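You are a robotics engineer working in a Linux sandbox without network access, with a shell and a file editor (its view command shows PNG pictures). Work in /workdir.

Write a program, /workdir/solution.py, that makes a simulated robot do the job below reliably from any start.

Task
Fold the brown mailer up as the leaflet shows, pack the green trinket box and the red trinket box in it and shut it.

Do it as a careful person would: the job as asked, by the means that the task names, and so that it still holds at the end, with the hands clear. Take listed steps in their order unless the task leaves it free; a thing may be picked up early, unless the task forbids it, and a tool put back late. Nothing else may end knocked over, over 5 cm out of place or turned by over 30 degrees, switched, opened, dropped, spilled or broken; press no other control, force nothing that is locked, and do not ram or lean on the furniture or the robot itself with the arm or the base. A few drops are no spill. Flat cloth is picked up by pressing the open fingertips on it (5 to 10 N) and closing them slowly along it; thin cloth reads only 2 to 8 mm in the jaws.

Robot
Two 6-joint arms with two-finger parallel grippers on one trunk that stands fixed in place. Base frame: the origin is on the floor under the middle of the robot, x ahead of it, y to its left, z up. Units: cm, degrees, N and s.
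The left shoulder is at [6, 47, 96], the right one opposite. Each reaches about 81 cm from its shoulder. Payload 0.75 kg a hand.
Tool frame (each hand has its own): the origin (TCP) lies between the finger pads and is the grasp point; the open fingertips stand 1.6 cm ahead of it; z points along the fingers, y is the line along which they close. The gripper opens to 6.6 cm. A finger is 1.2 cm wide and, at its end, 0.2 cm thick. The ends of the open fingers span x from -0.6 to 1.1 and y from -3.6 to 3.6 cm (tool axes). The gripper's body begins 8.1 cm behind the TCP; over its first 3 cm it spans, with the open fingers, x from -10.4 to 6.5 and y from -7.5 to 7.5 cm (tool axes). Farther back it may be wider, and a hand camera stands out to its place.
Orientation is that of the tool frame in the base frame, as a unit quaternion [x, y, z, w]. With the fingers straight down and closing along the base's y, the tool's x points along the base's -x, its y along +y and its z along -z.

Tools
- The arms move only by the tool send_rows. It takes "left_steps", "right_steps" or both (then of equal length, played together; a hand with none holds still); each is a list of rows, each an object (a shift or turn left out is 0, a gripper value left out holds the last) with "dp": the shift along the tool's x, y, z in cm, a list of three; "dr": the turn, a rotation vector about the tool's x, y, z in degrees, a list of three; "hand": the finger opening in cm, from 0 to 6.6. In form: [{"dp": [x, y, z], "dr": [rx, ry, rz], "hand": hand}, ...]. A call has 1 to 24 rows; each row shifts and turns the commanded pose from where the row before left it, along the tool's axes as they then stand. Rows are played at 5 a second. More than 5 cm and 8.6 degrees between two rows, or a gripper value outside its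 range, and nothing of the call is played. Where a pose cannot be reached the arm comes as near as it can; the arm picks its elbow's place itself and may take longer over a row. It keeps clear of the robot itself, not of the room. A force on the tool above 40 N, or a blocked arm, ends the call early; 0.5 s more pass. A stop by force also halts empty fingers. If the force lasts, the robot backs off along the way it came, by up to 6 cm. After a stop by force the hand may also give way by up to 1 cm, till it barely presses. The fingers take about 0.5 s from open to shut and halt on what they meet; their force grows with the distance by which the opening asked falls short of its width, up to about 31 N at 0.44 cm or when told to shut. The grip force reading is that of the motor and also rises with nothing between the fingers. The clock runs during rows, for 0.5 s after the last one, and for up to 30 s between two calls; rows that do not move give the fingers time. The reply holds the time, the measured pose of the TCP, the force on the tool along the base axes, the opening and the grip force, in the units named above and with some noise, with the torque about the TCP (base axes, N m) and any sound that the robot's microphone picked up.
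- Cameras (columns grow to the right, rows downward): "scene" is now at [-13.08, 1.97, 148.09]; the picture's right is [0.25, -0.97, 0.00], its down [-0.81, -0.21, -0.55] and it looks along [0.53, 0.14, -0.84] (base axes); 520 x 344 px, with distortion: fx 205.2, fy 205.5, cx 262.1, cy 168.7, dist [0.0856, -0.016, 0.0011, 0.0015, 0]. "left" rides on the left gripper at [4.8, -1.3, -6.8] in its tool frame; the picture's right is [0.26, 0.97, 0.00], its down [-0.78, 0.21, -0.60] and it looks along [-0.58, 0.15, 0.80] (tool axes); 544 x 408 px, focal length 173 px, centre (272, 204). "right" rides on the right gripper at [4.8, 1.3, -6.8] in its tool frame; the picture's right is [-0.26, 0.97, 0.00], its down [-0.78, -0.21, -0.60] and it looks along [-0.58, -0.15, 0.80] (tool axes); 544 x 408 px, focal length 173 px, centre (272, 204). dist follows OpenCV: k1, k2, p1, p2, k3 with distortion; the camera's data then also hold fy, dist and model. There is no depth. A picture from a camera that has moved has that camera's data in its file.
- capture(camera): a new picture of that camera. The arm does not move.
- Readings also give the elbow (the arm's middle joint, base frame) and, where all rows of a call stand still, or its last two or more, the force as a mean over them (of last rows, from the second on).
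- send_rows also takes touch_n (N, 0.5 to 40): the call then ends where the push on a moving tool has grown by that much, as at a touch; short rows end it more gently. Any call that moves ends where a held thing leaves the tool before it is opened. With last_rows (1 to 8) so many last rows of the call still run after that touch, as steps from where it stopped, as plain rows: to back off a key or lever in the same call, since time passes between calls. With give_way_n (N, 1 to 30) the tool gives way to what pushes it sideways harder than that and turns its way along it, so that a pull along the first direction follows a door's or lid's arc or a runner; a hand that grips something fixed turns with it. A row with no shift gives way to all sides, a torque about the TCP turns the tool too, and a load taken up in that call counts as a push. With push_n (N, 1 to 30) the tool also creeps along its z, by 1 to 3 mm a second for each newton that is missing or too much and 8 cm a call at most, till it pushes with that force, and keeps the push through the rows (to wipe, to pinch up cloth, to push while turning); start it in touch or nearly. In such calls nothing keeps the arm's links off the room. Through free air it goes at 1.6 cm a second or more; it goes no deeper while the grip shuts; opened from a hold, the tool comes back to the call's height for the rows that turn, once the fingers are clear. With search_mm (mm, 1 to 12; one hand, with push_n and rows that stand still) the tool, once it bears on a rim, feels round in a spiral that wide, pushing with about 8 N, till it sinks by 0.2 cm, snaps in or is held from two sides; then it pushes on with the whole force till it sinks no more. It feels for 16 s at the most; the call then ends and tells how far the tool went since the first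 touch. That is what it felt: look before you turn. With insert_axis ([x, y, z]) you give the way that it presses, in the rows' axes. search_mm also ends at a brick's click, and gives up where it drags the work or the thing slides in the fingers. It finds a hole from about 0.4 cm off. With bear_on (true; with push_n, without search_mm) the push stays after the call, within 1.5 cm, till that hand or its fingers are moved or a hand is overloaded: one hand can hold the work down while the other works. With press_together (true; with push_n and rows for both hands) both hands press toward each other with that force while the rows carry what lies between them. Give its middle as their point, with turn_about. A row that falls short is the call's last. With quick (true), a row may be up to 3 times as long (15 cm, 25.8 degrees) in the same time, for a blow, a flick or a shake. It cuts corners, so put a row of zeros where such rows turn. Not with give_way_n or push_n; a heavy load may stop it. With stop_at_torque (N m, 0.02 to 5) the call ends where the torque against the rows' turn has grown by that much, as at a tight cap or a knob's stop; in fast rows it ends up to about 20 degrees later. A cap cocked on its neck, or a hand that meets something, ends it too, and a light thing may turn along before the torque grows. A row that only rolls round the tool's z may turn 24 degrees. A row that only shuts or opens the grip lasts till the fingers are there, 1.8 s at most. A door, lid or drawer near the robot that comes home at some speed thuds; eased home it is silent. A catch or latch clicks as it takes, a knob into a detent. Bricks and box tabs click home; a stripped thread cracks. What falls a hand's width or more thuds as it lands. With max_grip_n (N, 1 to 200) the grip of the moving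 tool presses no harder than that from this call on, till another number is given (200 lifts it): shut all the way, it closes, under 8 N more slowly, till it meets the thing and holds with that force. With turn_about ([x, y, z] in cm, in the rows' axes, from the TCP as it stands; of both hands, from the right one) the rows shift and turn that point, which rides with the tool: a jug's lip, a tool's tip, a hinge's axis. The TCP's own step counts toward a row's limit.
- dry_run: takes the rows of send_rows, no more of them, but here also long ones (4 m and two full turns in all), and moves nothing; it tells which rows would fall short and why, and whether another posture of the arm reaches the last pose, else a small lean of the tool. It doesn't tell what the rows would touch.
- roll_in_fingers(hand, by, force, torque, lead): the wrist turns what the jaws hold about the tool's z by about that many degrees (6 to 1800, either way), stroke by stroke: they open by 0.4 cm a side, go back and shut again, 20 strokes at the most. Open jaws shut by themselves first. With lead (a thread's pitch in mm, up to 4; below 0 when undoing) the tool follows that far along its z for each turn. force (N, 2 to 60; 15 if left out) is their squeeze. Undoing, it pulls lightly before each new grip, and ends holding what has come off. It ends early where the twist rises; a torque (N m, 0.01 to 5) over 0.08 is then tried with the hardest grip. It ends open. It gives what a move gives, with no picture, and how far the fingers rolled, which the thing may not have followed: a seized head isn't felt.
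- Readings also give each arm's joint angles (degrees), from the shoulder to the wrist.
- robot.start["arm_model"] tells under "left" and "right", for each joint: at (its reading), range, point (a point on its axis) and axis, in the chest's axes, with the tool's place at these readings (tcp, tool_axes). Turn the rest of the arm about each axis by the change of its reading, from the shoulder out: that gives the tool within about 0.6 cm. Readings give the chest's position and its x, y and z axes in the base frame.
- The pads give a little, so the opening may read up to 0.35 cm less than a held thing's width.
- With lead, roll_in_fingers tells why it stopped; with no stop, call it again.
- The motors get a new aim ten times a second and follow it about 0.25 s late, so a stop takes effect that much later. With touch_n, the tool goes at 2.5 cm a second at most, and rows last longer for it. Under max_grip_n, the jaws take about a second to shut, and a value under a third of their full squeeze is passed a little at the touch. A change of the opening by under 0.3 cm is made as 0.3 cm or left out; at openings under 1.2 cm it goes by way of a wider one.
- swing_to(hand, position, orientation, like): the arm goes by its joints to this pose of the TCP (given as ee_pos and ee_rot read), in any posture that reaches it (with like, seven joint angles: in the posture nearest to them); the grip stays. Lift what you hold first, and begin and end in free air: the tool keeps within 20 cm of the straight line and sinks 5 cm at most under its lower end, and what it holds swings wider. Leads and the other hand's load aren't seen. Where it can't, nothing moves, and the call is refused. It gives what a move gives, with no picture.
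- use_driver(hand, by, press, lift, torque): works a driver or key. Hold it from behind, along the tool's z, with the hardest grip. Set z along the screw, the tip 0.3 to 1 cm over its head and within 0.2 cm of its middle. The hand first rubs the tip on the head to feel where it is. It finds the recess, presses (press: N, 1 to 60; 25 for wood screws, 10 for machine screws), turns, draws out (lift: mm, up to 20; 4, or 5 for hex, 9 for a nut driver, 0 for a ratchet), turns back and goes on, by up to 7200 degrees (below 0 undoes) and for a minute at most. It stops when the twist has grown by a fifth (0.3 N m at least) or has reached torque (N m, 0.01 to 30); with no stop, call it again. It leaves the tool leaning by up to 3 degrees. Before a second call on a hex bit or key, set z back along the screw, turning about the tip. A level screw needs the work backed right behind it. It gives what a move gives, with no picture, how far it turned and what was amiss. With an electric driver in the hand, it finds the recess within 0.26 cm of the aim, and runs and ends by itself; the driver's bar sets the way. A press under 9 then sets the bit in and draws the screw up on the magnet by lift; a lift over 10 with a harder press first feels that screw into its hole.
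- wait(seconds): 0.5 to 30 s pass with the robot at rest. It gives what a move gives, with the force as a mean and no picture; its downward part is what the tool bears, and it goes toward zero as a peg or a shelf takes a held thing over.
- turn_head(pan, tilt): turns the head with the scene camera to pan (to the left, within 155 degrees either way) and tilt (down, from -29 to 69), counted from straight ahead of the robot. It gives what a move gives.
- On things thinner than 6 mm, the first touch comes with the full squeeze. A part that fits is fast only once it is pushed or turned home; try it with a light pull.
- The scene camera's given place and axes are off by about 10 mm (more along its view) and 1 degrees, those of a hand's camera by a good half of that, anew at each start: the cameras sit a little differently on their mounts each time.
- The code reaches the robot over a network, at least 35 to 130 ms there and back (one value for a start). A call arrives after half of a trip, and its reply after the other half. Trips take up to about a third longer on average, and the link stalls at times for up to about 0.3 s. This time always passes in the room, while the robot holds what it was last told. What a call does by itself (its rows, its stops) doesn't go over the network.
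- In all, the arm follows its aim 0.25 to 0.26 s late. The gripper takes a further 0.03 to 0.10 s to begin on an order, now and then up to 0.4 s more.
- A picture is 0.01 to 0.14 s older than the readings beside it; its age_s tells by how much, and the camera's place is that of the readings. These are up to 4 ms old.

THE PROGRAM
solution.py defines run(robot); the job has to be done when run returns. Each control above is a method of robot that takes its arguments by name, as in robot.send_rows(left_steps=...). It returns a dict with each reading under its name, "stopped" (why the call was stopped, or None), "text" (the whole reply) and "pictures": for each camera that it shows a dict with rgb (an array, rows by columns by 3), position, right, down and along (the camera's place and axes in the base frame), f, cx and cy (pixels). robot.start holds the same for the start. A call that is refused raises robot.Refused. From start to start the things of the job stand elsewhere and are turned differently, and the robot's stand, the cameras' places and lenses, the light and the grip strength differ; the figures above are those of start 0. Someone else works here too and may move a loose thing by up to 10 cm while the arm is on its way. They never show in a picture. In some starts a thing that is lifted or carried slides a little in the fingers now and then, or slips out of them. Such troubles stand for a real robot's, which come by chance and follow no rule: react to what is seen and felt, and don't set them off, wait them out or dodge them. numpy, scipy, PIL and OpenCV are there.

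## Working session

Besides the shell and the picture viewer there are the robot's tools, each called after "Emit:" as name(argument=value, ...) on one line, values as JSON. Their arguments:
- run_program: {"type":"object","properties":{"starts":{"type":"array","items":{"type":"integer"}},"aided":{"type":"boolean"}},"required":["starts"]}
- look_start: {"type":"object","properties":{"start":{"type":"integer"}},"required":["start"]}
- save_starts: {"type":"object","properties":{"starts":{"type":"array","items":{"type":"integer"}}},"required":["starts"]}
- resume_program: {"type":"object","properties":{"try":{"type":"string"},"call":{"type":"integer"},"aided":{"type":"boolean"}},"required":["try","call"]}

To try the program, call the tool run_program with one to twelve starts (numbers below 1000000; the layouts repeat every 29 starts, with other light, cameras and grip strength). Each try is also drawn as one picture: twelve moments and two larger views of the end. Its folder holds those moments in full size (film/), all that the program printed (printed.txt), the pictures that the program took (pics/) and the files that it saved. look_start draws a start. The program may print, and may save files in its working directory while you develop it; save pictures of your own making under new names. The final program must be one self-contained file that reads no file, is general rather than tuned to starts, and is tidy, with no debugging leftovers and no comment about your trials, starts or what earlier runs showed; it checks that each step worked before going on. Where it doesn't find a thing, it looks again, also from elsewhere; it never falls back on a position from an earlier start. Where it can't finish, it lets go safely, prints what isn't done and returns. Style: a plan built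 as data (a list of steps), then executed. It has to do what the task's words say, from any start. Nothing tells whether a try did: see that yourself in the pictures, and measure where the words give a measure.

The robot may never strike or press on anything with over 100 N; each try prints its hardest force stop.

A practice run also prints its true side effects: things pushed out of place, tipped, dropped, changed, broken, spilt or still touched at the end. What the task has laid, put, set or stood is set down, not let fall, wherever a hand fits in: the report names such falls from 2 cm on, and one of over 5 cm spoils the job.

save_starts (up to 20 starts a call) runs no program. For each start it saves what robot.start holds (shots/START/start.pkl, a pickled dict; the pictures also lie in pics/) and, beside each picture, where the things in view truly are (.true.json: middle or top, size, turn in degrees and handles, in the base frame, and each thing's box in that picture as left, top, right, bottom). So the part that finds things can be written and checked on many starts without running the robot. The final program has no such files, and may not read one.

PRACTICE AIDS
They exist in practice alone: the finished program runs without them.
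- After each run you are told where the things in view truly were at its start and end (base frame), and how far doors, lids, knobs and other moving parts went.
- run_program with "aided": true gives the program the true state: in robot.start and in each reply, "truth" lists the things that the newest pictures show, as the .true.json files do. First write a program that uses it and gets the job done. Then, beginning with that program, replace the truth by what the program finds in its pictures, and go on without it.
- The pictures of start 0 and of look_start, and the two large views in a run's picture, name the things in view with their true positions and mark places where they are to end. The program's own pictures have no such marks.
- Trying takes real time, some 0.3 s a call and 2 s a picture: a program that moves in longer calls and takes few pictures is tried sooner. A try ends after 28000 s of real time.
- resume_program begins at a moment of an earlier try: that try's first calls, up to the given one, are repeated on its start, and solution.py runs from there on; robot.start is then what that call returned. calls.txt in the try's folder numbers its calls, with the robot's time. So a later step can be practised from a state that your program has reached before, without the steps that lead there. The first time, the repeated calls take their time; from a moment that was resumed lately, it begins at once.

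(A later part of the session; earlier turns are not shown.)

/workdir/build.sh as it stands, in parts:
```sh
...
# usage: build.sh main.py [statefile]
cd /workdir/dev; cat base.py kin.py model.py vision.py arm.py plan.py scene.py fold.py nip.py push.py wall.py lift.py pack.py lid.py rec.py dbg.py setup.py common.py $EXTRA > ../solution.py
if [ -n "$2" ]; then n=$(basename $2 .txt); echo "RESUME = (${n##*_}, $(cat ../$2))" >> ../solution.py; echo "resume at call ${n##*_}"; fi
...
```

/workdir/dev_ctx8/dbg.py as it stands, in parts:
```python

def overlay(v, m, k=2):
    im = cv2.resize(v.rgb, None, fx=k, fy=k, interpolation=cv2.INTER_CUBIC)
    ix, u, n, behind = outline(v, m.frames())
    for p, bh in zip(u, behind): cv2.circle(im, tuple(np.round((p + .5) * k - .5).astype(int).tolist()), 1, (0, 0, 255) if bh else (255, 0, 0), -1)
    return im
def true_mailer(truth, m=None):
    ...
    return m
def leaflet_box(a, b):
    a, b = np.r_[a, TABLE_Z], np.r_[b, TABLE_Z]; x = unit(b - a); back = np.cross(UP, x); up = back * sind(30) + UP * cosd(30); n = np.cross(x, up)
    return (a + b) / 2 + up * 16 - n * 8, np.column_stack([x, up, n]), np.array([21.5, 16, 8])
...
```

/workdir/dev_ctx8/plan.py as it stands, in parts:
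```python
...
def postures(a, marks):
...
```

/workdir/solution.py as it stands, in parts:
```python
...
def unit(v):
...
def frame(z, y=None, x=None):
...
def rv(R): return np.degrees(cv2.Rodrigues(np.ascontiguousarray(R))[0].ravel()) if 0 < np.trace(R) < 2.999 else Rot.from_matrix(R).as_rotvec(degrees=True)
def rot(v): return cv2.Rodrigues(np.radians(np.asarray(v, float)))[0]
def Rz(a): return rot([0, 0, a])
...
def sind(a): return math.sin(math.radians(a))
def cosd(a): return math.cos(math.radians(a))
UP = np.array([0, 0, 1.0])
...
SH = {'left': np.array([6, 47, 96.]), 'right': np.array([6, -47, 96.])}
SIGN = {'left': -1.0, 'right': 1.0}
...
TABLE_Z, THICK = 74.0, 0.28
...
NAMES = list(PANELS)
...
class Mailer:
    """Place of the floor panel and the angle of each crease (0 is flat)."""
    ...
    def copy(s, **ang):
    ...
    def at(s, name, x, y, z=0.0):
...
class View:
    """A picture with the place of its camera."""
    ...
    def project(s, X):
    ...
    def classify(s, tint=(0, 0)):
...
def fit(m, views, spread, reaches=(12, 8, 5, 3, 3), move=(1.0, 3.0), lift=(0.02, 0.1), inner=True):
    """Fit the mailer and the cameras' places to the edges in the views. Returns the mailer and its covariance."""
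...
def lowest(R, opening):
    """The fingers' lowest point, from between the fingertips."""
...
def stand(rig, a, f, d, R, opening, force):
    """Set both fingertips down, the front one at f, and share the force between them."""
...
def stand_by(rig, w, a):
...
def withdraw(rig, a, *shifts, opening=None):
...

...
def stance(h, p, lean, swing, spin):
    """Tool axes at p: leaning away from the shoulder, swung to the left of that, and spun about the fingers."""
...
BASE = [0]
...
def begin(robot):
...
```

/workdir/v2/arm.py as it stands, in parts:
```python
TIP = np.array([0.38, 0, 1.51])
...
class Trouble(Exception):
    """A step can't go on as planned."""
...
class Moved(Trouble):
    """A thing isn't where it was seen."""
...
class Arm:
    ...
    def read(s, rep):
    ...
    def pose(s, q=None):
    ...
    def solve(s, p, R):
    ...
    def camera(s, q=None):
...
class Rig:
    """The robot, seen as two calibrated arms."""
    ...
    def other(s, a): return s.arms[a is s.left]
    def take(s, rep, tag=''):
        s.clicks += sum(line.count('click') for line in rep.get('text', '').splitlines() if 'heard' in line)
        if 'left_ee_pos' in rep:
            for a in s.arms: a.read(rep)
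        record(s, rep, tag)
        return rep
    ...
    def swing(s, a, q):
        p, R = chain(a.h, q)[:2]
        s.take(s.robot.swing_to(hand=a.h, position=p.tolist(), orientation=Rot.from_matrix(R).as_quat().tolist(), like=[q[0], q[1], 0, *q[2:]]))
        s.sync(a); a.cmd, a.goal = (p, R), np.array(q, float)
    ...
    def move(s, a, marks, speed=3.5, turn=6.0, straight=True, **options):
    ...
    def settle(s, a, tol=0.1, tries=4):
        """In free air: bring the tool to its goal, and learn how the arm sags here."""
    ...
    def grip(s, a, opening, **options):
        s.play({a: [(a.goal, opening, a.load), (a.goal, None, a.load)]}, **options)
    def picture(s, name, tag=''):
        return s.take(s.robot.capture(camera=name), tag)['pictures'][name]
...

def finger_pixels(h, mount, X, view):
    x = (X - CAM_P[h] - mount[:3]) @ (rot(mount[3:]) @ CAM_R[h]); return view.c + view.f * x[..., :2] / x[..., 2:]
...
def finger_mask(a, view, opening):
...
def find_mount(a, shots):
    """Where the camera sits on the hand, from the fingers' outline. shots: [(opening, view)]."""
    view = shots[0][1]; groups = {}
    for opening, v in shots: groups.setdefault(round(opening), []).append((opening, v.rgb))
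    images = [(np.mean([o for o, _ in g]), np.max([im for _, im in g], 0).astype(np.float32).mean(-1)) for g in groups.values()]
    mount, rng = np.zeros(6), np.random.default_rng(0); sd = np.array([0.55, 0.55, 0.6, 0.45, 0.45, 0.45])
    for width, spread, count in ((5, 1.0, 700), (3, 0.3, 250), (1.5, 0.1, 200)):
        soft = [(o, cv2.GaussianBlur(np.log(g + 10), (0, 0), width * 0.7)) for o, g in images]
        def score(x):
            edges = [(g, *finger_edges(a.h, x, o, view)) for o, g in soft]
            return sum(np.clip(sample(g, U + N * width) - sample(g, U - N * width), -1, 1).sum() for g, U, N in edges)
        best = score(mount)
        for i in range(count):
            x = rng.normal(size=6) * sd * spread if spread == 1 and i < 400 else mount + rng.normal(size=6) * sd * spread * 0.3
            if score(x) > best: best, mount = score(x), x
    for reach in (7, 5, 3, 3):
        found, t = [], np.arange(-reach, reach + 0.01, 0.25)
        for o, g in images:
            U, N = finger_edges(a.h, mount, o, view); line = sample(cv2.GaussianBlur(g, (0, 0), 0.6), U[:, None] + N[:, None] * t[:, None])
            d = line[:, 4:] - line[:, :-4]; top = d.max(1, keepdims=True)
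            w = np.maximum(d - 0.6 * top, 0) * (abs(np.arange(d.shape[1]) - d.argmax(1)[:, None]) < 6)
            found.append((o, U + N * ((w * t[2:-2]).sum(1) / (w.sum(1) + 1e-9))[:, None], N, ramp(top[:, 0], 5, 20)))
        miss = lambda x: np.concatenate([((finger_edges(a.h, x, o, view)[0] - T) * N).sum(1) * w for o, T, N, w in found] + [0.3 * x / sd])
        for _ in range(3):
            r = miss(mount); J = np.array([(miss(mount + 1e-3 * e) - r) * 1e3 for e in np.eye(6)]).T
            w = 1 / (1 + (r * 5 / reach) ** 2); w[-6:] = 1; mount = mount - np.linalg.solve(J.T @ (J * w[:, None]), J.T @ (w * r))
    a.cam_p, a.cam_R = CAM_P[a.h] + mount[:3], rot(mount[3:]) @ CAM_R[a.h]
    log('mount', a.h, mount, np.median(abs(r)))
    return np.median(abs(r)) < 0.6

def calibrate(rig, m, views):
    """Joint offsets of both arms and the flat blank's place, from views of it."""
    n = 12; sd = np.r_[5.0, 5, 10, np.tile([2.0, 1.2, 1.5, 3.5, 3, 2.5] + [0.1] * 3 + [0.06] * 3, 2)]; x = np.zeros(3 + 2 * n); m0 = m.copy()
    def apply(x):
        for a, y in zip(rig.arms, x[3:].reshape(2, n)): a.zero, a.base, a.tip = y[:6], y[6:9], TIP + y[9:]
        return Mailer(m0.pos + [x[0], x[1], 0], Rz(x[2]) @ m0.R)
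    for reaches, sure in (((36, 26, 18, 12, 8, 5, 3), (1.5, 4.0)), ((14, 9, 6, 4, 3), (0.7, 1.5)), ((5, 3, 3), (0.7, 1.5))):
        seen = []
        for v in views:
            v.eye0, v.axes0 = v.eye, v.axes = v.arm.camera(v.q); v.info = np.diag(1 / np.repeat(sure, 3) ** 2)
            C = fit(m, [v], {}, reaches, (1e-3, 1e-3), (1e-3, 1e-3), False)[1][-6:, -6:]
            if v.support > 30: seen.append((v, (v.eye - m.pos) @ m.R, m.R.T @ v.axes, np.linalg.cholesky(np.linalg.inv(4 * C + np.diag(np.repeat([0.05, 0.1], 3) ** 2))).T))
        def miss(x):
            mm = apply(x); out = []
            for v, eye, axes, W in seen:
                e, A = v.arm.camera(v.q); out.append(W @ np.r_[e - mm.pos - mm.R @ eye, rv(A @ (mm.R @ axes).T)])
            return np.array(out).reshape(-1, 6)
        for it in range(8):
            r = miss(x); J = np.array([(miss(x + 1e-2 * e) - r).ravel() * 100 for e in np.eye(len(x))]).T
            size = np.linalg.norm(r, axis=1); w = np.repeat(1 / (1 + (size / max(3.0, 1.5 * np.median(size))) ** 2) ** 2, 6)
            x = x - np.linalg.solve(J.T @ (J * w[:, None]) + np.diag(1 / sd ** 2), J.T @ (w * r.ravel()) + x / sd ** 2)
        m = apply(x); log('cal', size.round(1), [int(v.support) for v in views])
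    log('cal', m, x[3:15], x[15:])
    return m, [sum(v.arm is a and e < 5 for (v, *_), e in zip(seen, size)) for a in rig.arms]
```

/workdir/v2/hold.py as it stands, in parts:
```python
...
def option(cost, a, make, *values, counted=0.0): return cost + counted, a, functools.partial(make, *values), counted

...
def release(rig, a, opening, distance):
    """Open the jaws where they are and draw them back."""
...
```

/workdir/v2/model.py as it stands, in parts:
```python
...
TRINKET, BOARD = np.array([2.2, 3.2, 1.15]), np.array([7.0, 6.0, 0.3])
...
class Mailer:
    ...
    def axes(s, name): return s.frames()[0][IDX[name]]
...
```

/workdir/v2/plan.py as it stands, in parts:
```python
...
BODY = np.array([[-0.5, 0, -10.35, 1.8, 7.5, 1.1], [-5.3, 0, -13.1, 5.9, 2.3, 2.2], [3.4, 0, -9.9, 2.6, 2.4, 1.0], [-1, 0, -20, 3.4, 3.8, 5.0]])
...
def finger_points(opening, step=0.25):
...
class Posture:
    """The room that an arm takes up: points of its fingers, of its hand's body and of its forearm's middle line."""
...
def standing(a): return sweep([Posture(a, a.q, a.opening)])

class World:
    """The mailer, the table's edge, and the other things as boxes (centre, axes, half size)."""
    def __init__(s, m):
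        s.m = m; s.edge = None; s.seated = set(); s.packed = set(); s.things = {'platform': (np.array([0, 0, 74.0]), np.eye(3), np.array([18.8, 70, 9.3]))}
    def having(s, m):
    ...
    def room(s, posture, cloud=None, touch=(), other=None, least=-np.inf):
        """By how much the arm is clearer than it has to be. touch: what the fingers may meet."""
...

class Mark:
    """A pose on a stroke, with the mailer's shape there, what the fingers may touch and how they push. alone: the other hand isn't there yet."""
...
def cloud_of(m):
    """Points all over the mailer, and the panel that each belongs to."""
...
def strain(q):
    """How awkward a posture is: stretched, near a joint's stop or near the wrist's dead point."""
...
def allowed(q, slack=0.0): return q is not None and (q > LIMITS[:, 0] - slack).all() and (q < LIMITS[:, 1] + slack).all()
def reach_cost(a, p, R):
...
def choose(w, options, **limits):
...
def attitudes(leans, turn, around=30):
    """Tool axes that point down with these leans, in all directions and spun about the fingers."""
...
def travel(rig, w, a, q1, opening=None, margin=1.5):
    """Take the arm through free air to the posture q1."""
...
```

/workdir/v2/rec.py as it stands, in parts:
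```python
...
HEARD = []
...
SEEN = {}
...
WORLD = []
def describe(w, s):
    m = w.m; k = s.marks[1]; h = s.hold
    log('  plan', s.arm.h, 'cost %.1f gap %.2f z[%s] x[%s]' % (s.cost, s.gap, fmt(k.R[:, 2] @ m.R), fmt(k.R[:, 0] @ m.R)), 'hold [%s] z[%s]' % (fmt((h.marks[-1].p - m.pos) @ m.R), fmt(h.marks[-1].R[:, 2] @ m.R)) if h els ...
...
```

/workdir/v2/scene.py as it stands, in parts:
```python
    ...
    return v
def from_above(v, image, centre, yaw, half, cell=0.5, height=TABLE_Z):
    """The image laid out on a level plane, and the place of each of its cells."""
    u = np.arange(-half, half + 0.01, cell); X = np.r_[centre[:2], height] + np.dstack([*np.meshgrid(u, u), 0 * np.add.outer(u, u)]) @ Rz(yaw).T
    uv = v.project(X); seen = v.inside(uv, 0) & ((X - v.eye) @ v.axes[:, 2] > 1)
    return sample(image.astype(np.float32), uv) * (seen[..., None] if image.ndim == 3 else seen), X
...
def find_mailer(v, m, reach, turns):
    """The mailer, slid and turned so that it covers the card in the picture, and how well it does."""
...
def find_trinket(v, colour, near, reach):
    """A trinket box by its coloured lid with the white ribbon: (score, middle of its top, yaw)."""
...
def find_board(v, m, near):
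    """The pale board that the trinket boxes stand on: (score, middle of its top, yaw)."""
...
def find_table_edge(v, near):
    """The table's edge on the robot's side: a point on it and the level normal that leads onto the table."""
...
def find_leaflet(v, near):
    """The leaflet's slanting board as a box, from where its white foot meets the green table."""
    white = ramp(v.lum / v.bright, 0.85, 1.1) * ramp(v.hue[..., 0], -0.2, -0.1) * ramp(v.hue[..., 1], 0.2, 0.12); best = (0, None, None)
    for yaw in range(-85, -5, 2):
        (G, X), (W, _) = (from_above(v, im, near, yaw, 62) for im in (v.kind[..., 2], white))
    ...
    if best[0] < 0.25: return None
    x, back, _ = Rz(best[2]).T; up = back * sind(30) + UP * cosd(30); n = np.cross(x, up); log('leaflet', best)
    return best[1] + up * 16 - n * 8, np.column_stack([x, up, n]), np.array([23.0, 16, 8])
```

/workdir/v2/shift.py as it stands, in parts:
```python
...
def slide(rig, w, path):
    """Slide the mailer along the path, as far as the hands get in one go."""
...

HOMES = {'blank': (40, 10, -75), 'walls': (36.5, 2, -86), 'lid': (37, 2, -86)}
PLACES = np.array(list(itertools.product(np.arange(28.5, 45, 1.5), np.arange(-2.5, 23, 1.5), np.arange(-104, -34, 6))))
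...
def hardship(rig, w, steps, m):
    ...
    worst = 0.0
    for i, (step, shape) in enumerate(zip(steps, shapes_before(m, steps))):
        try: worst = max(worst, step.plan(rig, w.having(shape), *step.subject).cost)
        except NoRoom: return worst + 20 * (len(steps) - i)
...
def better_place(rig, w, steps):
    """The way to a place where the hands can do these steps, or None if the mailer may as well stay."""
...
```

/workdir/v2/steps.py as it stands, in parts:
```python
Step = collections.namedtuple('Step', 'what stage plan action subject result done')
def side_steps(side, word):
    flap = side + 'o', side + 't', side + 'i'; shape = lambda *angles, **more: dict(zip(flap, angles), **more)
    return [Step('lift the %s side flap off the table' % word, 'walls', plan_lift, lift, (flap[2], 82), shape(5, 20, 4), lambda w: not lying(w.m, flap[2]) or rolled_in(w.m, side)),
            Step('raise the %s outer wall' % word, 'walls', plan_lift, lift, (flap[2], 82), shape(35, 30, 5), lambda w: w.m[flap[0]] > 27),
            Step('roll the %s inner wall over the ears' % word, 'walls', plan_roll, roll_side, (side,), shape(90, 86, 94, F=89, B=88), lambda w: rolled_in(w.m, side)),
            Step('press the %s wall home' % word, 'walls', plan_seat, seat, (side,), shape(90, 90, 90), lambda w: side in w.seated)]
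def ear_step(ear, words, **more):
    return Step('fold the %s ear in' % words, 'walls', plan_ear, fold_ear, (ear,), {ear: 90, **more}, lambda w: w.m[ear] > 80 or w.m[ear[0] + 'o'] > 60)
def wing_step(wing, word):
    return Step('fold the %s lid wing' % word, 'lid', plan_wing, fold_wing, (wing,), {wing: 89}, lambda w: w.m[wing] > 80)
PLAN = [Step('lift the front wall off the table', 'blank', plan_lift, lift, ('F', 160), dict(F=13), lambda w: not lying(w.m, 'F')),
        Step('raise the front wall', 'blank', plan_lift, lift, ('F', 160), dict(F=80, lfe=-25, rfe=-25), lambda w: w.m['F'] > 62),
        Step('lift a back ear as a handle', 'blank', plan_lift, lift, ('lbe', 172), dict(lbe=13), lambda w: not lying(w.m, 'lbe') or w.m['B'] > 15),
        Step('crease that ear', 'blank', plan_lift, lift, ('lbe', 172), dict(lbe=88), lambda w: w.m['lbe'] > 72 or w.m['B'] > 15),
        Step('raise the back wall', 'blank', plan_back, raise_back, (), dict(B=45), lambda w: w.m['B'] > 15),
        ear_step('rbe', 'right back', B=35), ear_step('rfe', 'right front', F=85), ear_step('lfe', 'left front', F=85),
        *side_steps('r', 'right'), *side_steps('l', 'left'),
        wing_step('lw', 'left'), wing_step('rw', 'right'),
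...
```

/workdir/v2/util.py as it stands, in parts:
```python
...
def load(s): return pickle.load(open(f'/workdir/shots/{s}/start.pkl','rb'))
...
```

```bash
cd /workdir/v2; python3 - <<'E'
s=open('scene.py').read()
s=s[s.index('def from_above'):]
open('scene.py','w').write('\n'+s.replace("; log('leaflet', best)",""))
a=open('arm.py').read()
i=a.index("    def picture(s, name"); j=a.index("def finger_pixels")
a=a[:i]+"    def picture(s, name): return s.take(s.robot.capture(camera=name))['pictures'][name]\n"
rest=open('../dev/arm.py').read(); rest=rest[rest.index("def finger_pixels"):]
a=a.replace("def take(s, rep, tag=''):","def take(s, rep):").replace("record(s, rep, tag)","record(s, rep)")
open('arm.py','w').write(a)
rest=rest.replace("    log('mount', a.h, mount, np.median(abs(r)))\n","    log('mount', a.h, fmt(mount, 2), '%.2f' % np.median(abs(r)))\n")
rest=rest.replace("m = apply(x); log('cal', size.round(1), [int(v.support) for v in views])\n    log('cal', m, x[3:15], x[15:])","m = apply(x)\n    log('cal', fmt(size), [int(v.support) for v in views]); log('cal', fmt(x[:3]), '|', fmt(x[3:9]), '|', fmt(x[15:21]))")
open('calib.py','w').write('\n'+rest)
st=open('steps.py').read()
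st=st.replace("'walls', plan_lift, lift, (flap","side, plan_lift, lift, (flap").replace("'walls', plan_roll","side, plan_roll").replace("'walls', plan_seat","side, plan_seat").replace("'walls', plan_ear","'r', plan_ear")
st=st.replace("def side_steps(side, word):\n    flap","def side_steps(side, word, stage):\n    flap").replace("% word, side, plan","% word, stage, plan").replace("'r', plan_ear","'walls', plan_ear")
st=st.replace("side_steps('r', 'right')","side_steps('r', 'right', 'walls')").replace("side_steps('l', 'left'),","side_steps('l', 'left', 'box'),\n        *[Step('pack the %s trinket box' % which, 'box', None, pack, (), {}, lambda w, n=n: len(w.packed) >= n) for n, which in ((1, 'nearer'), (2, 'other'))],")
st=st.replace("'lid', plan","'box', plan").replace("lambda w: w.m['B'] > 15),\n        ear","lambda w: w.m['B'] > 36 or w.m['rbe'] > 45),\n        ear")
open('steps.py','w').write(st)
sh=open('shift.py').read().replace("'lid': (37, 2, -86)","'box': (37, 2, -86)").replace("        try: worst = max(worst, step.plan(rig, w.having(shape), *step.subject).cost)","        try: worst = max(worst, step.plan(rig, w.having(shape), *step.subject).cost) if step.plan else worst")
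open('shift.py','w').write(sh)
E
echo "base kin model vision arm calib plan scene hold fold lid shift pack sight steps main rec" > PARTS
cat > sight.py <<'E'

PLATFORM = np.array([[18.6, -70, 83.3], [18.6, 70, 83.3], [8, 70, 83.3], [8, -70, 83.3]])
def hull_mask(v, parts):
    """The pixels that these bodies cover, each given by some of its points."""
    mask = np.zeros(v.rgb.shape[:2], np.uint8)
    for X in parts:
        X = X[(X - v.eye) @ v.axes[:, 2] > 2]
        if len(X) > 2: cv2.fillConvexPoly(mask, cv2.convexHull(np.clip(v.project(X), -3000, 3000).astype(np.int32)), 1)
    return mask
def arm_parts(a):
    posture = Posture(a, a.q, a.opening); side = (posture.fingers - posture.p) @ posture.R[:, 1] > 0; ball = 4 * np.vstack([np.eye(3), -np.eye(3)])
    boxes = [posture.p + (b[:3] + b[3:] * np.array(list(itertools.product((-1, 1), repeat=3)))) @ posture.R.T for b in BODY]
    return [posture.fingers[side], posture.fingers[~side], *boxes, (posture.forearm[:, None] + ball).reshape(-1, 3)]
def platform_parts():
    return [np.array([[x, y + dy, 83.3] for x in (4, 18.6) for dy in (0, 6)]) for y in range(-42, 60, 6)]
def hand_view(rig, a):
    v = View(rig.picture(a.h), *a.camera()); v.info = np.diag(1 / np.repeat([0.12, 0.25], 3) ** 2); v.arm, v.q = a, a.q.copy()
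    v.hidden = finger_mask(a, v, a.opening) | hull_mask(v, arm_parts(rig.other(a)) + platform_parts()); v.classify()
    return v
def head_view(rig):
    """A picture of the head's camera, placed as the last fit has found it or else as the robot gives it."""
    pic = rig.picture('scene'); v = View(pic, *(rig.head or (pic['position'], np.column_stack([pic['right'], pic['down'], pic['along']])))); v.arm = None
    v.info = np.diag(1 / np.repeat([0.15, 0.1] if rig.head else [1.5, 1.5], 3) ** 2)
    v.hidden = hull_mask(v, [part for a in rig.arms for part in arm_parts(a)] + platform_parts()); v.classify()
    return v

def aimed(a, target, toward, distance, spin):
    """The pose at which the hand's camera sees the target clear of the fingers. toward: from the camera to the target."""
    R = frame(toward, x=-UP) @ Rz(spin) @ rot([0, 8, 0]); return target - toward * distance - R @ (a.cam_p - TIP), R
def go_and_see(rig, w, a, target, views, need=3.0):
    """Take the hand to the best of these views of the target that is clear. views: (cost, azimuth, elevation, distance)."""
    other, found = standing(rig.other(a)), []
    for (cost, azimuth, elevation, distance), spin in itertools.product(views, (0, 25, -25)):
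        q = a.solve(*aimed(a, target, -Rz(azimuth) @ [cosd(elevation), 0, sind(elevation)], distance, spin))
        if allowed(q): found.append((cost + (spin / 40) ** 2 + strain(q), len(found), q))
    for _, _, q in sorted(found):
        if w.room(Posture(a, q, 6.6), other=other) > need:
            travel(rig, w, a, q, 6.6); rig.settle(a, 0.6, 1); return
    stand_by(rig, w, a)
def views_of_mailer(m, a, wide):
    return [(((turn - wide) / 35) ** 2 + ((elevation - 54) / 14) ** 2 + ((distance - 28) / 8) ** 2, m.yaw - 90 + SIGN[a.h] * turn, elevation, distance)
            for turn, elevation, distance in itertools.product((25, 40, 55, 70, 85, 100), (46, 54, 62, 70), (28, 33, 38))]
def look(rig, w, doubt, wide=65):
    """Look at the mailer from both sides and from the head, and fit it. doubt: the angles that some creases may have."""
    X = cloud_of(w.m)[0]; target = (X.mean(0) + w.m.pos) / 2
    for a in sorted(rig.arms, key=lambda a: np.linalg.norm(a.pose()[0] - target)): go_and_see(rig, w, a, target, views_of_mailer(w.m, a, wide))
    views = [hand_view(rig, a) for a in rig.arms] + [head_view(rig)]
    track(rig, w, views, doubt, 'look')
def glance(rig, w):
    track(rig, w, [hand_view(rig, a) for a in rig.arms] + [head_view(rig)], {}, 'glance')
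def check_still(rig, w):
    track(rig, w, [head_view(rig)], {}, 'still')

def find_things(w, v):
    """The trinket boxes and their board, the leaflet and the table's edge, from the head's picture."""
    near = np.r_[w.m.pos[:2] + [20, -12], TABLE_Z + 2 * (BOARD[2] + TRINKET[2])]; found = []
    for colour in ('red', 'green'):
        score, top, yaw = find_trinket(v, colour, found[0] if found else near, 22 if found else 34); log(colour, '%.2f' % score, fmt(top), yaw)
        if score > 1.05: w.things[colour] = top - TRINKET[2] * UP, Rz(yaw), TRINKET; found.append(top)
    score, top, yaw = find_board(v, w.m, np.mean(found, 0) if found else near); log('board', '%.2f' % score, fmt(top), yaw)
    if score > 0.68: w.things['board'] = top - BOARD[2] * UP, Rz(yaw), BOARD
    w.edge = find_table_edge(v, w.m.pos); leaflet = find_leaflet(v, w.m.pos)
    if leaflet: w.things['leaflet'] = leaflet
def find_blank(rig, w):
    for pan, tilt in ((12, 52), (-15, 48), (40, 48)):
        rig.take(rig.robot.turn_head(pan=pan, tilt=tilt)); rig.head = None; v = head_view(rig)
        score, m = find_mailer(v, Mailer([40, 10, TABLE_Z + THICK / 2], np.eye(3)), 24, range(-180, 180, 4)); log('blank %.2f' % score, fmt(m.pos), m.yaw)
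        if score > 1.0:
            w.m = m; find_things(w, v); return
    raise Trouble('the mailer is nowhere to be seen')
CALIBRATION_VIEWS = (10, 0, 0, 22), (35, -20, 60, 17), (20, 20, 110, 20), (40, 5, 10, 15), (25, 22, -60, 18), (15, -22, -110, 19)
def calibration_views(rig, w, a):
    """Pictures of the flat blank with the hand leaning and spun in several ways."""
    shots, s = [], SIGN[a.h]; stand_by(rig, w, rig.other(a), 4)
    for k, (lean, swing, spin, height) in enumerate(CALIBRATION_VIEWS):
        for higher, more in itertools.product((0, 4), range(0, 45, 5)):
            R = stance(a.h, w.m.pos, lean + more, s * swing, s * spin); camera = R @ a.cam_R; toward = unit(unit(camera[:, 2] - 0.45 * camera[:, 1]) - UP)
            p = w.m.at('floor', 0, 3) + toward * (height + higher) / toward[2] - R @ (a.cam_p - TIP); q = a.solve(np.maximum(p, [30, -99, TABLE_Z + 9]), R)
            if allowed(q, -5) and w.room(Posture(a, q, 6.6), other=standing(rig.other(a))) > 3.5:
                travel(rig, w, a, q, (6.6, 4.0)[k % 2], 4); rig.settle(a, 0.3, 1); shots.append((a.opening, hand_view(rig, a))); break
    find_mount(a, shots)
    for opening, v in shots: v.hidden = finger_mask(a, v, opening); v.classify()
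    return [v for _, v in shots]
def survey(rig, w):
    """Find the things, and learn from the flat blank where the hands and the cameras truly are."""
    for a in rig.arms[::-1]:
        q = a.q.copy(); inward_by = max(0, 15 - q[0]); q[[0, 5]] += inward_by; q[1] -= 1.5; rig.swing(a, q); stand_by(rig, w, a, 4)
    for _ in range(3):
        find_blank(rig, w); views = [v for a in rig.arms for v in calibration_views(rig, w, a)]; stand_by(rig, w, rig.right, 4); v = head_view(rig)
        score, again = find_mailer(v, w.m, 12, range(-40, 41, 2))
        if np.linalg.norm(again.pos - w.m.pos) > 1.2 or abs(again.yaw - w.m.yaw) > 3: log('blank moved', fmt(again.pos), again.yaw); continue
        w.m, good = calibrate(rig, w.m, views); log('good', good)
        if min(good) >= 4:
            fit(w.m, [v], {}, (9, 6, 4, 3, 2), (1e-3, 1e-3), (1e-3, 1e-3), False); rig.head = v.eye, v.axes; log('head', fmt(v.eye - v.eye0), int(v.support)); find_things(w, v); return
    raise Trouble('the cameras and the arms do not agree')
E
cat > pack.py <<'E'

def yaw_of(axes): return math.degrees(math.atan2(axes[1, 0], axes[0, 0]))
def grasp_axes(yaw, side, forward, flip): return Rz(yaw) @ rot([0, side, 0]) @ rot([forward, 0, 0]) @ frame(-UP, y=[flip, 0, 0])
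GRASP_DEPTH = 1.25
def free_slot(w):
    """Where along the mailer's floor the next trinket box is to stand."""
    if not w.packed: return -2.7
    x = (w.things[min(w.packed)][0] - w.m.pos) @ w.m.R[:, 0]; return -np.sign(x) * max(1.0, min(2.7, 5.5 - abs(x)))
def pack_options(rig, w, name):
    """Take a trinket box across its short side and stand it on the mailer's floor."""
    m, slot = w.m, free_slot(w); centre, axes, half = w.things[name]; walls = ('li', 'ri', 'lt', 'rt')
    def make(heading, side, forward, flip):
        R, S = grasp_axes(heading, side, forward, flip), grasp_axes(m.yaw, 0, forward, flip); ahead = 0.025 * forward
        p = centre + Rz(heading)[:, 1] * ahead + (half[2] - GRASP_DEPTH) * UP; to = m.at('floor', slot, 0.3 + ahead, THICK / 2 + 2 * half[2] - GRASP_DEPTH)
        return [Mark(p - R[:, 2] + 2.5 * UP, R, 6.6, m), Mark(p, R, 6.6, m, (name, 'board', 'table')), Mark(p + 4 * UP, R, 4.4, m, (name,)),
                Mark(to + 7.2 * UP - 1.5 * m.R[:, 1], S, 4.4, m), Mark(to + 4 * UP - 0.4 * m.R[:, 1], S, 4.4, m, walls), Mark(to, S, 5.1, m, ('floor', *walls, *w.packed))]
    for a, skew, side, forward, turn, flip in itertools.product(rig.arms, (0, 12, -12, 22, -22), (0, 7, -7, 13, -13), (0, 10, 20, 28, 35), (0, 180), (1, -1)):
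        grasp = yaw_of(axes) + turn + skew, side, forward, flip; effort = reach_cost(a, centre, grasp_axes(*grasp))
        if effort < 3: yield option((skew / 20) ** 2 + (side / 11) ** 2 + (forward / 35) ** 2, a, make, *grasp, counted=effort)
def draw_nearer(rig, w, name):
    """The shut fingers reach behind a trinket box that is too far off to grasp, and draw it toward the shoulder."""
    a = rig.right; centre, axes, half = w.things[name]; home = unit((SH[a.h] - centre) * [1, 1, 0]); d = axes[:, 0] * np.sign(axes[:, 0] @ home)
    def make(R):
        fingers = finger_points(0) @ R.T; tip = centre + (0.5 - half[2] - lowest(R, 0)) * UP; p = tip - d * (half[0] + (fingers[fingers[:, 2] < 1.9] @ d).max())
        return [Mark(p - 0.9 * d + 4 * UP, R, 0, w.m), Mark(p - 0.9 * d, R, 0, w.m, (name, 'board')), Mark(p + 6.5 * d, R, 0, w.m, (name, 'board'))]
    efforts = [(lean, R, reach_cost(a, centre - 4 * d, R)) for lean, R in attitudes((20, 28, 36, 44, 52), 30, 15)]
    stroke = choose(w, [option((lean / 45) ** 2 + (R[:, 1] @ d) ** 2, a, make, R, counted=effort) for lean, R, effort in efforts if effort < 5]); describe(w, stroke)
    begin(rig, w, stroke); rig.move(a, [stroke.marks[1]], speed=1.2); rig.settle(a); rig.move(a, [stroke.marks[2]], speed=0.6); withdraw(rig, a, -d, 4 * UP - d)
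    w.things[name] = centre + 6.5 * d, axes, half
def pack(rig, w, stroke):
    name = min({'green', 'red'} - w.packed, key=lambda n: np.linalg.norm(w.things[n][0] - SH['right'])); see_trinket(rig, w, name)
    try: stroke = choose(w, pack_options(rig, w, name), limit=6.5)
    except NoRoom:
        draw_nearer(rig, w, name); return
    a, marks = stroke.arm, stroke.marks; describe(w, stroke); begin(rig, w, stroke); centre, axes, half = w.things[name]; hand_view(rig, a)
    rig.move(a, [marks[1]], speed=1.0); rig.settle(a, 0.2, 2); rig.grip(a, 0, max_grip_n=20); rig.grip(a, 0); trace(rig, a, 'grip', True)
    del w.things[name]; rig.move(a, [(marks[2].p, marks[2].R)], speed=1.2); S = marks[-1].R; slot = w.m.at('floor', free_slot(w), 0.3, THICK / 2 + half[2])
    a.held = S.T @ (slot - marks[-1].p), S.T @ w.m.R, half
    try: travel(rig, w, a, stroke.postures[3].q); rig.settle(a)
    finally: a.held = None; w.things[name] = slot, w.m.R, half
    trace(rig, a, 'over', True); hand_view(rig, a)
    rig.move(a, [(marks[4].p, S), (marks[5].p + 0.7 * UP, S)], speed=1.0); rig.settle(a); rig.move(a, [(marks[5].p, S, None, -3 * UP)], speed=0.3); trace(rig, a, 'down', True)
    a.goal = a.q.copy(); rig.move(a, [(*a.pose(), 5.1)]); rig.grip(a, 5.1, max_grip_n=200); rig.move(a, [(k.p, S) for k in marks[4:2:-1]], speed=1.5); see_trinket(rig, w, name)
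def see_trinket(rig, w, name):
    centre = w.things[name][0]; a = rig.right; toward = SH[a.h] - centre; azimuth = math.degrees(math.atan2(toward[1], toward[0]))
    go_and_see(rig, w, a, centre, [((turn / 40) ** 2 + ((elevation - 68) / 20) ** 2 + ((distance - 20) / 8) ** 2, azimuth + turn, elevation, distance)
                                   for turn, elevation, distance in itertools.product((0, -25, -50), (45, 52, 60, 68, 76), (20, 25, 30))], 2.0)
    spot_trinket(rig, w, name, [hand_view(rig, a), head_view(rig)])
    x, y, z = (w.things[name][0] - w.m.pos) @ w.m.R
    if abs(x) < 6 and abs(y) < 4: w.packed.add(name)
E
cat > main.py <<'E'

def recover(rig, w):
    """Let go of the mailer and draw the hands back from it."""
    for a in rig.arms:
        if w.room(Posture(a, a.q, a.opening)) < 1.0:
            with contextlib.suppress(Trouble): release(rig, a, min(6.6, a.opening + 2.2) if a.opening > 0.1 else 0, 6)
def attempt(rig, w, step, ahead, settled):
    """One go at a step, or at sliding the mailer to where the steps ahead can be done. Returns whether the step itself was tried."""
    if not settled:
        path = better_place(rig, w, ahead)
        if path:
            slide(rig, w, path); return False
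    stroke = step.plan(rig, w, *step.subject) if step.plan else None
    if stroke: describe(w, stroke)
    step.action(rig, w, stroke, *step.subject); w.m = w.m.copy(**step.result)
    return True
def execute(rig, w, plan):
    while True:
        todo = [step for step in plan if not step.done(w)]
        if not todo: return
        step = todo[0]; checkpoint(rig, w); log('##', step.what, BASE[0] + len(LOG) - 1); before = w.m; settled = w.stage == step.stage; w.tries[step.what] += settled or 0.4
        if w.tries[step.what] > 5: raise Trouble('could not ' + step.what)
        try:
            if attempt(rig, w, step, [later for later in todo if later.stage == step.stage], settled): w.stage = step.stage
        except NoRoom as trouble:
            log('  NOROOM', trouble); w.stage = None; recover(rig, w)
        except Trouble as trouble:
            log('  TROUBLE', trouble); recover(rig, w)
        look(rig, w, {name: (before[name], angle) for name, angle in step.result.items()})
        if stop_here(step, w): return
def run(robot):
    rig, w = Rig(robot), World(Mailer([40, 10, TABLE_Z + THICK / 2], np.eye(3)))
    try:
        if not restore(rig, w): survey(rig, w); look(rig, w, {})
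        execute(rig, w, PLAN)
    except Trouble as trouble: log('GIVE UP', trouble)
    except Exception: log(traceback.format_exc())
    finally: save_log()
    for a in rig.arms: stand_by(rig, w, a)
E
sed -i 's/s.packed = set();/s.packed = set(); s.stage = None; s.tries = collections.Counter();/' plan.py
python3 - <<'E'
s=open('/workdir/v2/rec.py').read(); tail=s[s.index('def describe'):]
old=open('/workdir/dev/dbg.py').read(); tm=old[old.index('def overlay'):old.index('def leaflet_box')]
open('/workdir/v2/rec.py','w').write('''
import pickle, time, traceback, base64, sys
np.set_printoptions(precision=2, suppress=True, linewidth=200)
LOG = []; OUT = []; HEARD = []; WORLD = []; BASE = [0]; LOOKS = []; TRUTH = {}; SEEN = {}; T0 = time.time(); STATES = {}
RESUME = None; STOP = None; DETAIL = True
def log(*a):
    if not OUT: OUT.append(open('out.txt', 'w', buffering=1))
    print(*a, file=OUT[0])
def record(rig, rep):
    HEARD.extend(l for l in rep.get('text', '').split('\\n') if any(x in l.lower() for x in ('sound', 'hear', 'click', 'thud')))
    TRUTH.update({t['name']: t for t in rep.get('truth', [])} if rep.get('pictures') else {})
    LOG.append(({k: v for k, v in rep.items() if k not in ('text', 'pictures')}, {a.h: (a.q.copy(), getattr(a, 'goal', None)) for a in rig.arms}))
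def save_log():
    log('END calls %d real %.0f s cpu %.0f s' % (len(LOG), time.time() - T0, time.process_time())); pickle.dump(LOG, open('log.pkl', 'wb')); pickle.dump(LOOKS, open('looks.pkl', 'wb')); pickle.dump(STATES, open('states.pkl', 'wb'))
SHORT = {'front wall': 'F', 'back wall': 'B', 'lid': 'L', 'tuck flap': 'T'}
for _s in ('left', 'right'):
    for _n, _a in [('front ear', 'fe'), ('back ear', 'be'), ('outer wall', 'o'), ('wall top', 't'), ('inner wall', 'i'), ('lid wing', 'w')]:
        SHORT[_s + ' ' + _n] = _s[0] + _a
def angles(full=False):
    T = {t['name'].replace('brown mailer', '').strip() or 'floor': t for t in TRUTH.values()}
    new = {SHORT[n]: t['now'] for n, t in sorted(T.items()) if n in SHORT and abs(t['now'] - (0 if full else SEEN.get(SHORT[n], 0))) > (2.4 if full else 1.4)}; SEEN.update(new)
    s = ' '.join('%s=%.0f' % x for x in new.items())
    if 'floor' in T:
        f = T['floor']; x = np.r_[f['centre'][:2], f['yaw'] / 8, f['tilt'] / 8]
        if full or abs(x - SEEN.get('floor', 0)).max() > 0.12: SEEN['floor'] = x; s += ' |%s %.0f' % (fmt(f['centre'][:2]), f['yaw']) + (' t%d' % f['tilt'] if f['tilt'] else '')
    return s
def fmt(v, k=1): return ' '.join('%.*f' % (k, round(x, k) + 0.0) for x in v)
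def trace(rig, a, tag='', shoot=False):
    if shoot and DETAIL and TRUTH: rig.picture('scene')
    m = WORLD[0].m; p, R = a.pose(); g, G = a.pose(a.goal); o = m.pos * [1, 1, 0] + TABLE_Z * UP
    log('    %s %s%d [%s] e[%s] F[%s] o%.1f g%.0f' % (tag, a.h[0], BASE[0] + len(LOG) - 1, fmt((p - o) @ m.R), fmt((p - g) @ m.R * 10, 0), fmt(a.force @ m.R, 0), a.opening, a.squeeze), angles(), *HEARD); HEARD.clear()
def plain(m): return m.pos.copy(), m.R.copy(), m.ang.copy()
def state_of(rig, w):
    return pickle.dumps(([{k: getattr(a, k) for k in ('zero', 'base', 'tip', 'cam_p', 'cam_R', 'sag', 'side', 'load', 'goal', 'planted', 'cmd')} for a in rig.arms], rig.head, dict(w.__dict__, m=plain(w.m)), [plain(x) for x in LAST]))
def checkpoint(rig, w): STATES[BASE[0] + len(LOG) - 1] = state_of(rig, w)
def restore(rig, w):
    WORLD[:] = [w]
    if not RESUME: return False
    BASE[0] = RESUME[0]; arms, rig.head, d, last = pickle.loads(base64.b64decode(RESUME[1])); w.__dict__.update(d); w.m = Mailer(*d['m']); LAST[:] = [Mailer(*x) for x in last]; w.tries.clear()
    for a, x in zip(rig.arms, arms): a.__dict__.update(x)
    return True
def stop_here(step, w): return STOP and STOP in step.what and step.done(w)
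def pack_view(v):
    return dict(png=cv2.imencode('.png', v.rgb)[1], f=v.f, c=v.c, dist=v.dist, eye=v.eye.copy(), axes=v.axes.copy(), info=v.info, hidden=cv2.imencode('.png', v.hidden)[1], h=v.arm and v.arm.h)
def unpack_view(d):
    v = View(dict(rgb=cv2.imdecode(d['png'], 1), f=d['f'][0], fy=d['f'][1], cx=d['c'][0] + 0.5, cy=d['c'][1] + 0.5, dist=d['dist']), d['eye'], d['axes']); v.info = d['info']; v.hidden = cv2.imdecode(d['hidden'], 0); v.arm = d['h']; v.classify()
    return v
LAST = []
def truth_prior(w):
    t = true_mailer(TRUTH.values(), LAST[0] if LAST else None); m = (LAST[1] if LAST else w.m).copy(); m.ang = t.ang.copy()
    if LAST: m.pos = m.pos + m.R @ LAST[0].R.T @ (t.pos - LAST[0].pos); m.R = t.R @ LAST[0].R.T @ m.R
    return t, m
def track(rig, w, views, doubt, kind):
    t, prior = truth_prior(w); entry = dict(kind=kind, call=BASE[0] + len(LOG) - 1, views=[pack_view(v) for v in views], m=plain(w.m), doubt=doubt, truth=dict(TRUTH), things=dict(w.things)); LOOKS.append(entry)
    if kind == 'still':
        entry['best'] = plain(prior)
        if np.linalg.norm(prior.pos - w.m.pos) > 0.8: raise Moved('the mailer has moved')
        return
    m = fit(prior, views, {'*': 1.5})[0]; d = m.ang - prior.ang; m.ang = (m.ang + prior.ang) / 2; m.R = Rz(m.yaw); w.m = m; entry['best'] = plain(m)
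    if kind == 'look': LAST[:] = t, m.copy(); rig.head = views[-1].eye, views[-1].axes
    log('  =>' if kind == 'look' else '    glance', angles(kind == 'look'), '| fit', fmt(np.r_[(m.pos - prior.pos)[:2], rv(m.R @ prior.R.T)[2]]), [int(v.support) for v in views], *['%s%+.0f' % (n, x) for n, x in zip(NAMES, d) if abs(x) > 3])
def spot_trinket(rig, w, name, views):
    t = TRUTH[name + ' trinket box']; A = LAST[1].R @ LAST[0].R.T; c = LAST[1].pos + A @ (np.array(t['centre']) - LAST[0].pos); c[2] = t['centre'][2]
    LOOKS.append(dict(kind='trinket', name=name, call=BASE[0] + len(LOG) - 1, views=[pack_view(v) for v in views], m=plain(w.m), truth=dict(TRUTH), things=dict(w.things), best=(c, t['yaw'] + yaw_of(A))))
    score, top, yaw = find_trinket(views[0], name, c + TRINKET[2] * UP, 3); err = top - c - TRINKET[2] * UP; dy = (yaw - t['yaw'] - yaw_of(A) + 90) % 180 - 90
    log('    trinket', name, '%.2f err [%s] %.0f' % (score, fmt(err), dy), 'in mailer', fmt((c - w.m.pos) @ w.m.R), '%.0f' % ((t['yaw'] + yaw_of(A) - w.m.yaw + 90) % 180 - 90), 'tilt', t.get('tilt'))
    w.things[name] = (top - TRINKET[2] * UP, Rz(yaw), TRINKET) if np.linalg.norm(err) < 1.2 and abs(dy) < 8 else (c, A @ Rz(t['yaw']), TRINKET)
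'''+tm+tail)
E
cat > ../b.py <<'E'
# usage: b.py [RUN CALL] [stop=text] [extra=file] [detail=0]
import sys,pickle,base64,glob,py_compile
args=[a for a in sys.argv[1:] if '=' not in a]; kw=dict(a.split('=',1) for a in sys.argv[1:] if '=' in a)
src=''.join(open(f'/workdir/v2/{f}.py').read() for f in open('/workdir/v2/PARTS').read().split())
if args:
    S=pickle.load(open(f'/workdir/runs/{args[0]}/states.pkl','rb')); call=max(c for c in S if c<=int(args[1])); src+='RESUME = %d, %r\n'%(call,base64.b64encode(S[call])); print('resume at call',call)
if 'stop' in kw: src+='STOP = %r\n'%kw['stop']
if 'detail' in kw: src+='DETAIL = %s\n'%kw['detail']
if 'extra' in kw: src+=open('/workdir/v2/'+kw['extra']).read()
open('/workdir/solution.py','w').write(src); py_compile.compile('/workdir/solution.py',doraise=True)
E
cd ..; python3 b.py stop="raise the back wall"; python3 -m pyflakes solution.py 2>/dev/null | head; (for i in $(seq 1 40); do top -bn1 | sed -n '8,10p' | cut -c1-90; sleep 10; done > /tmp/top.txt 2>&1 &)
```

```text
(no output)
```

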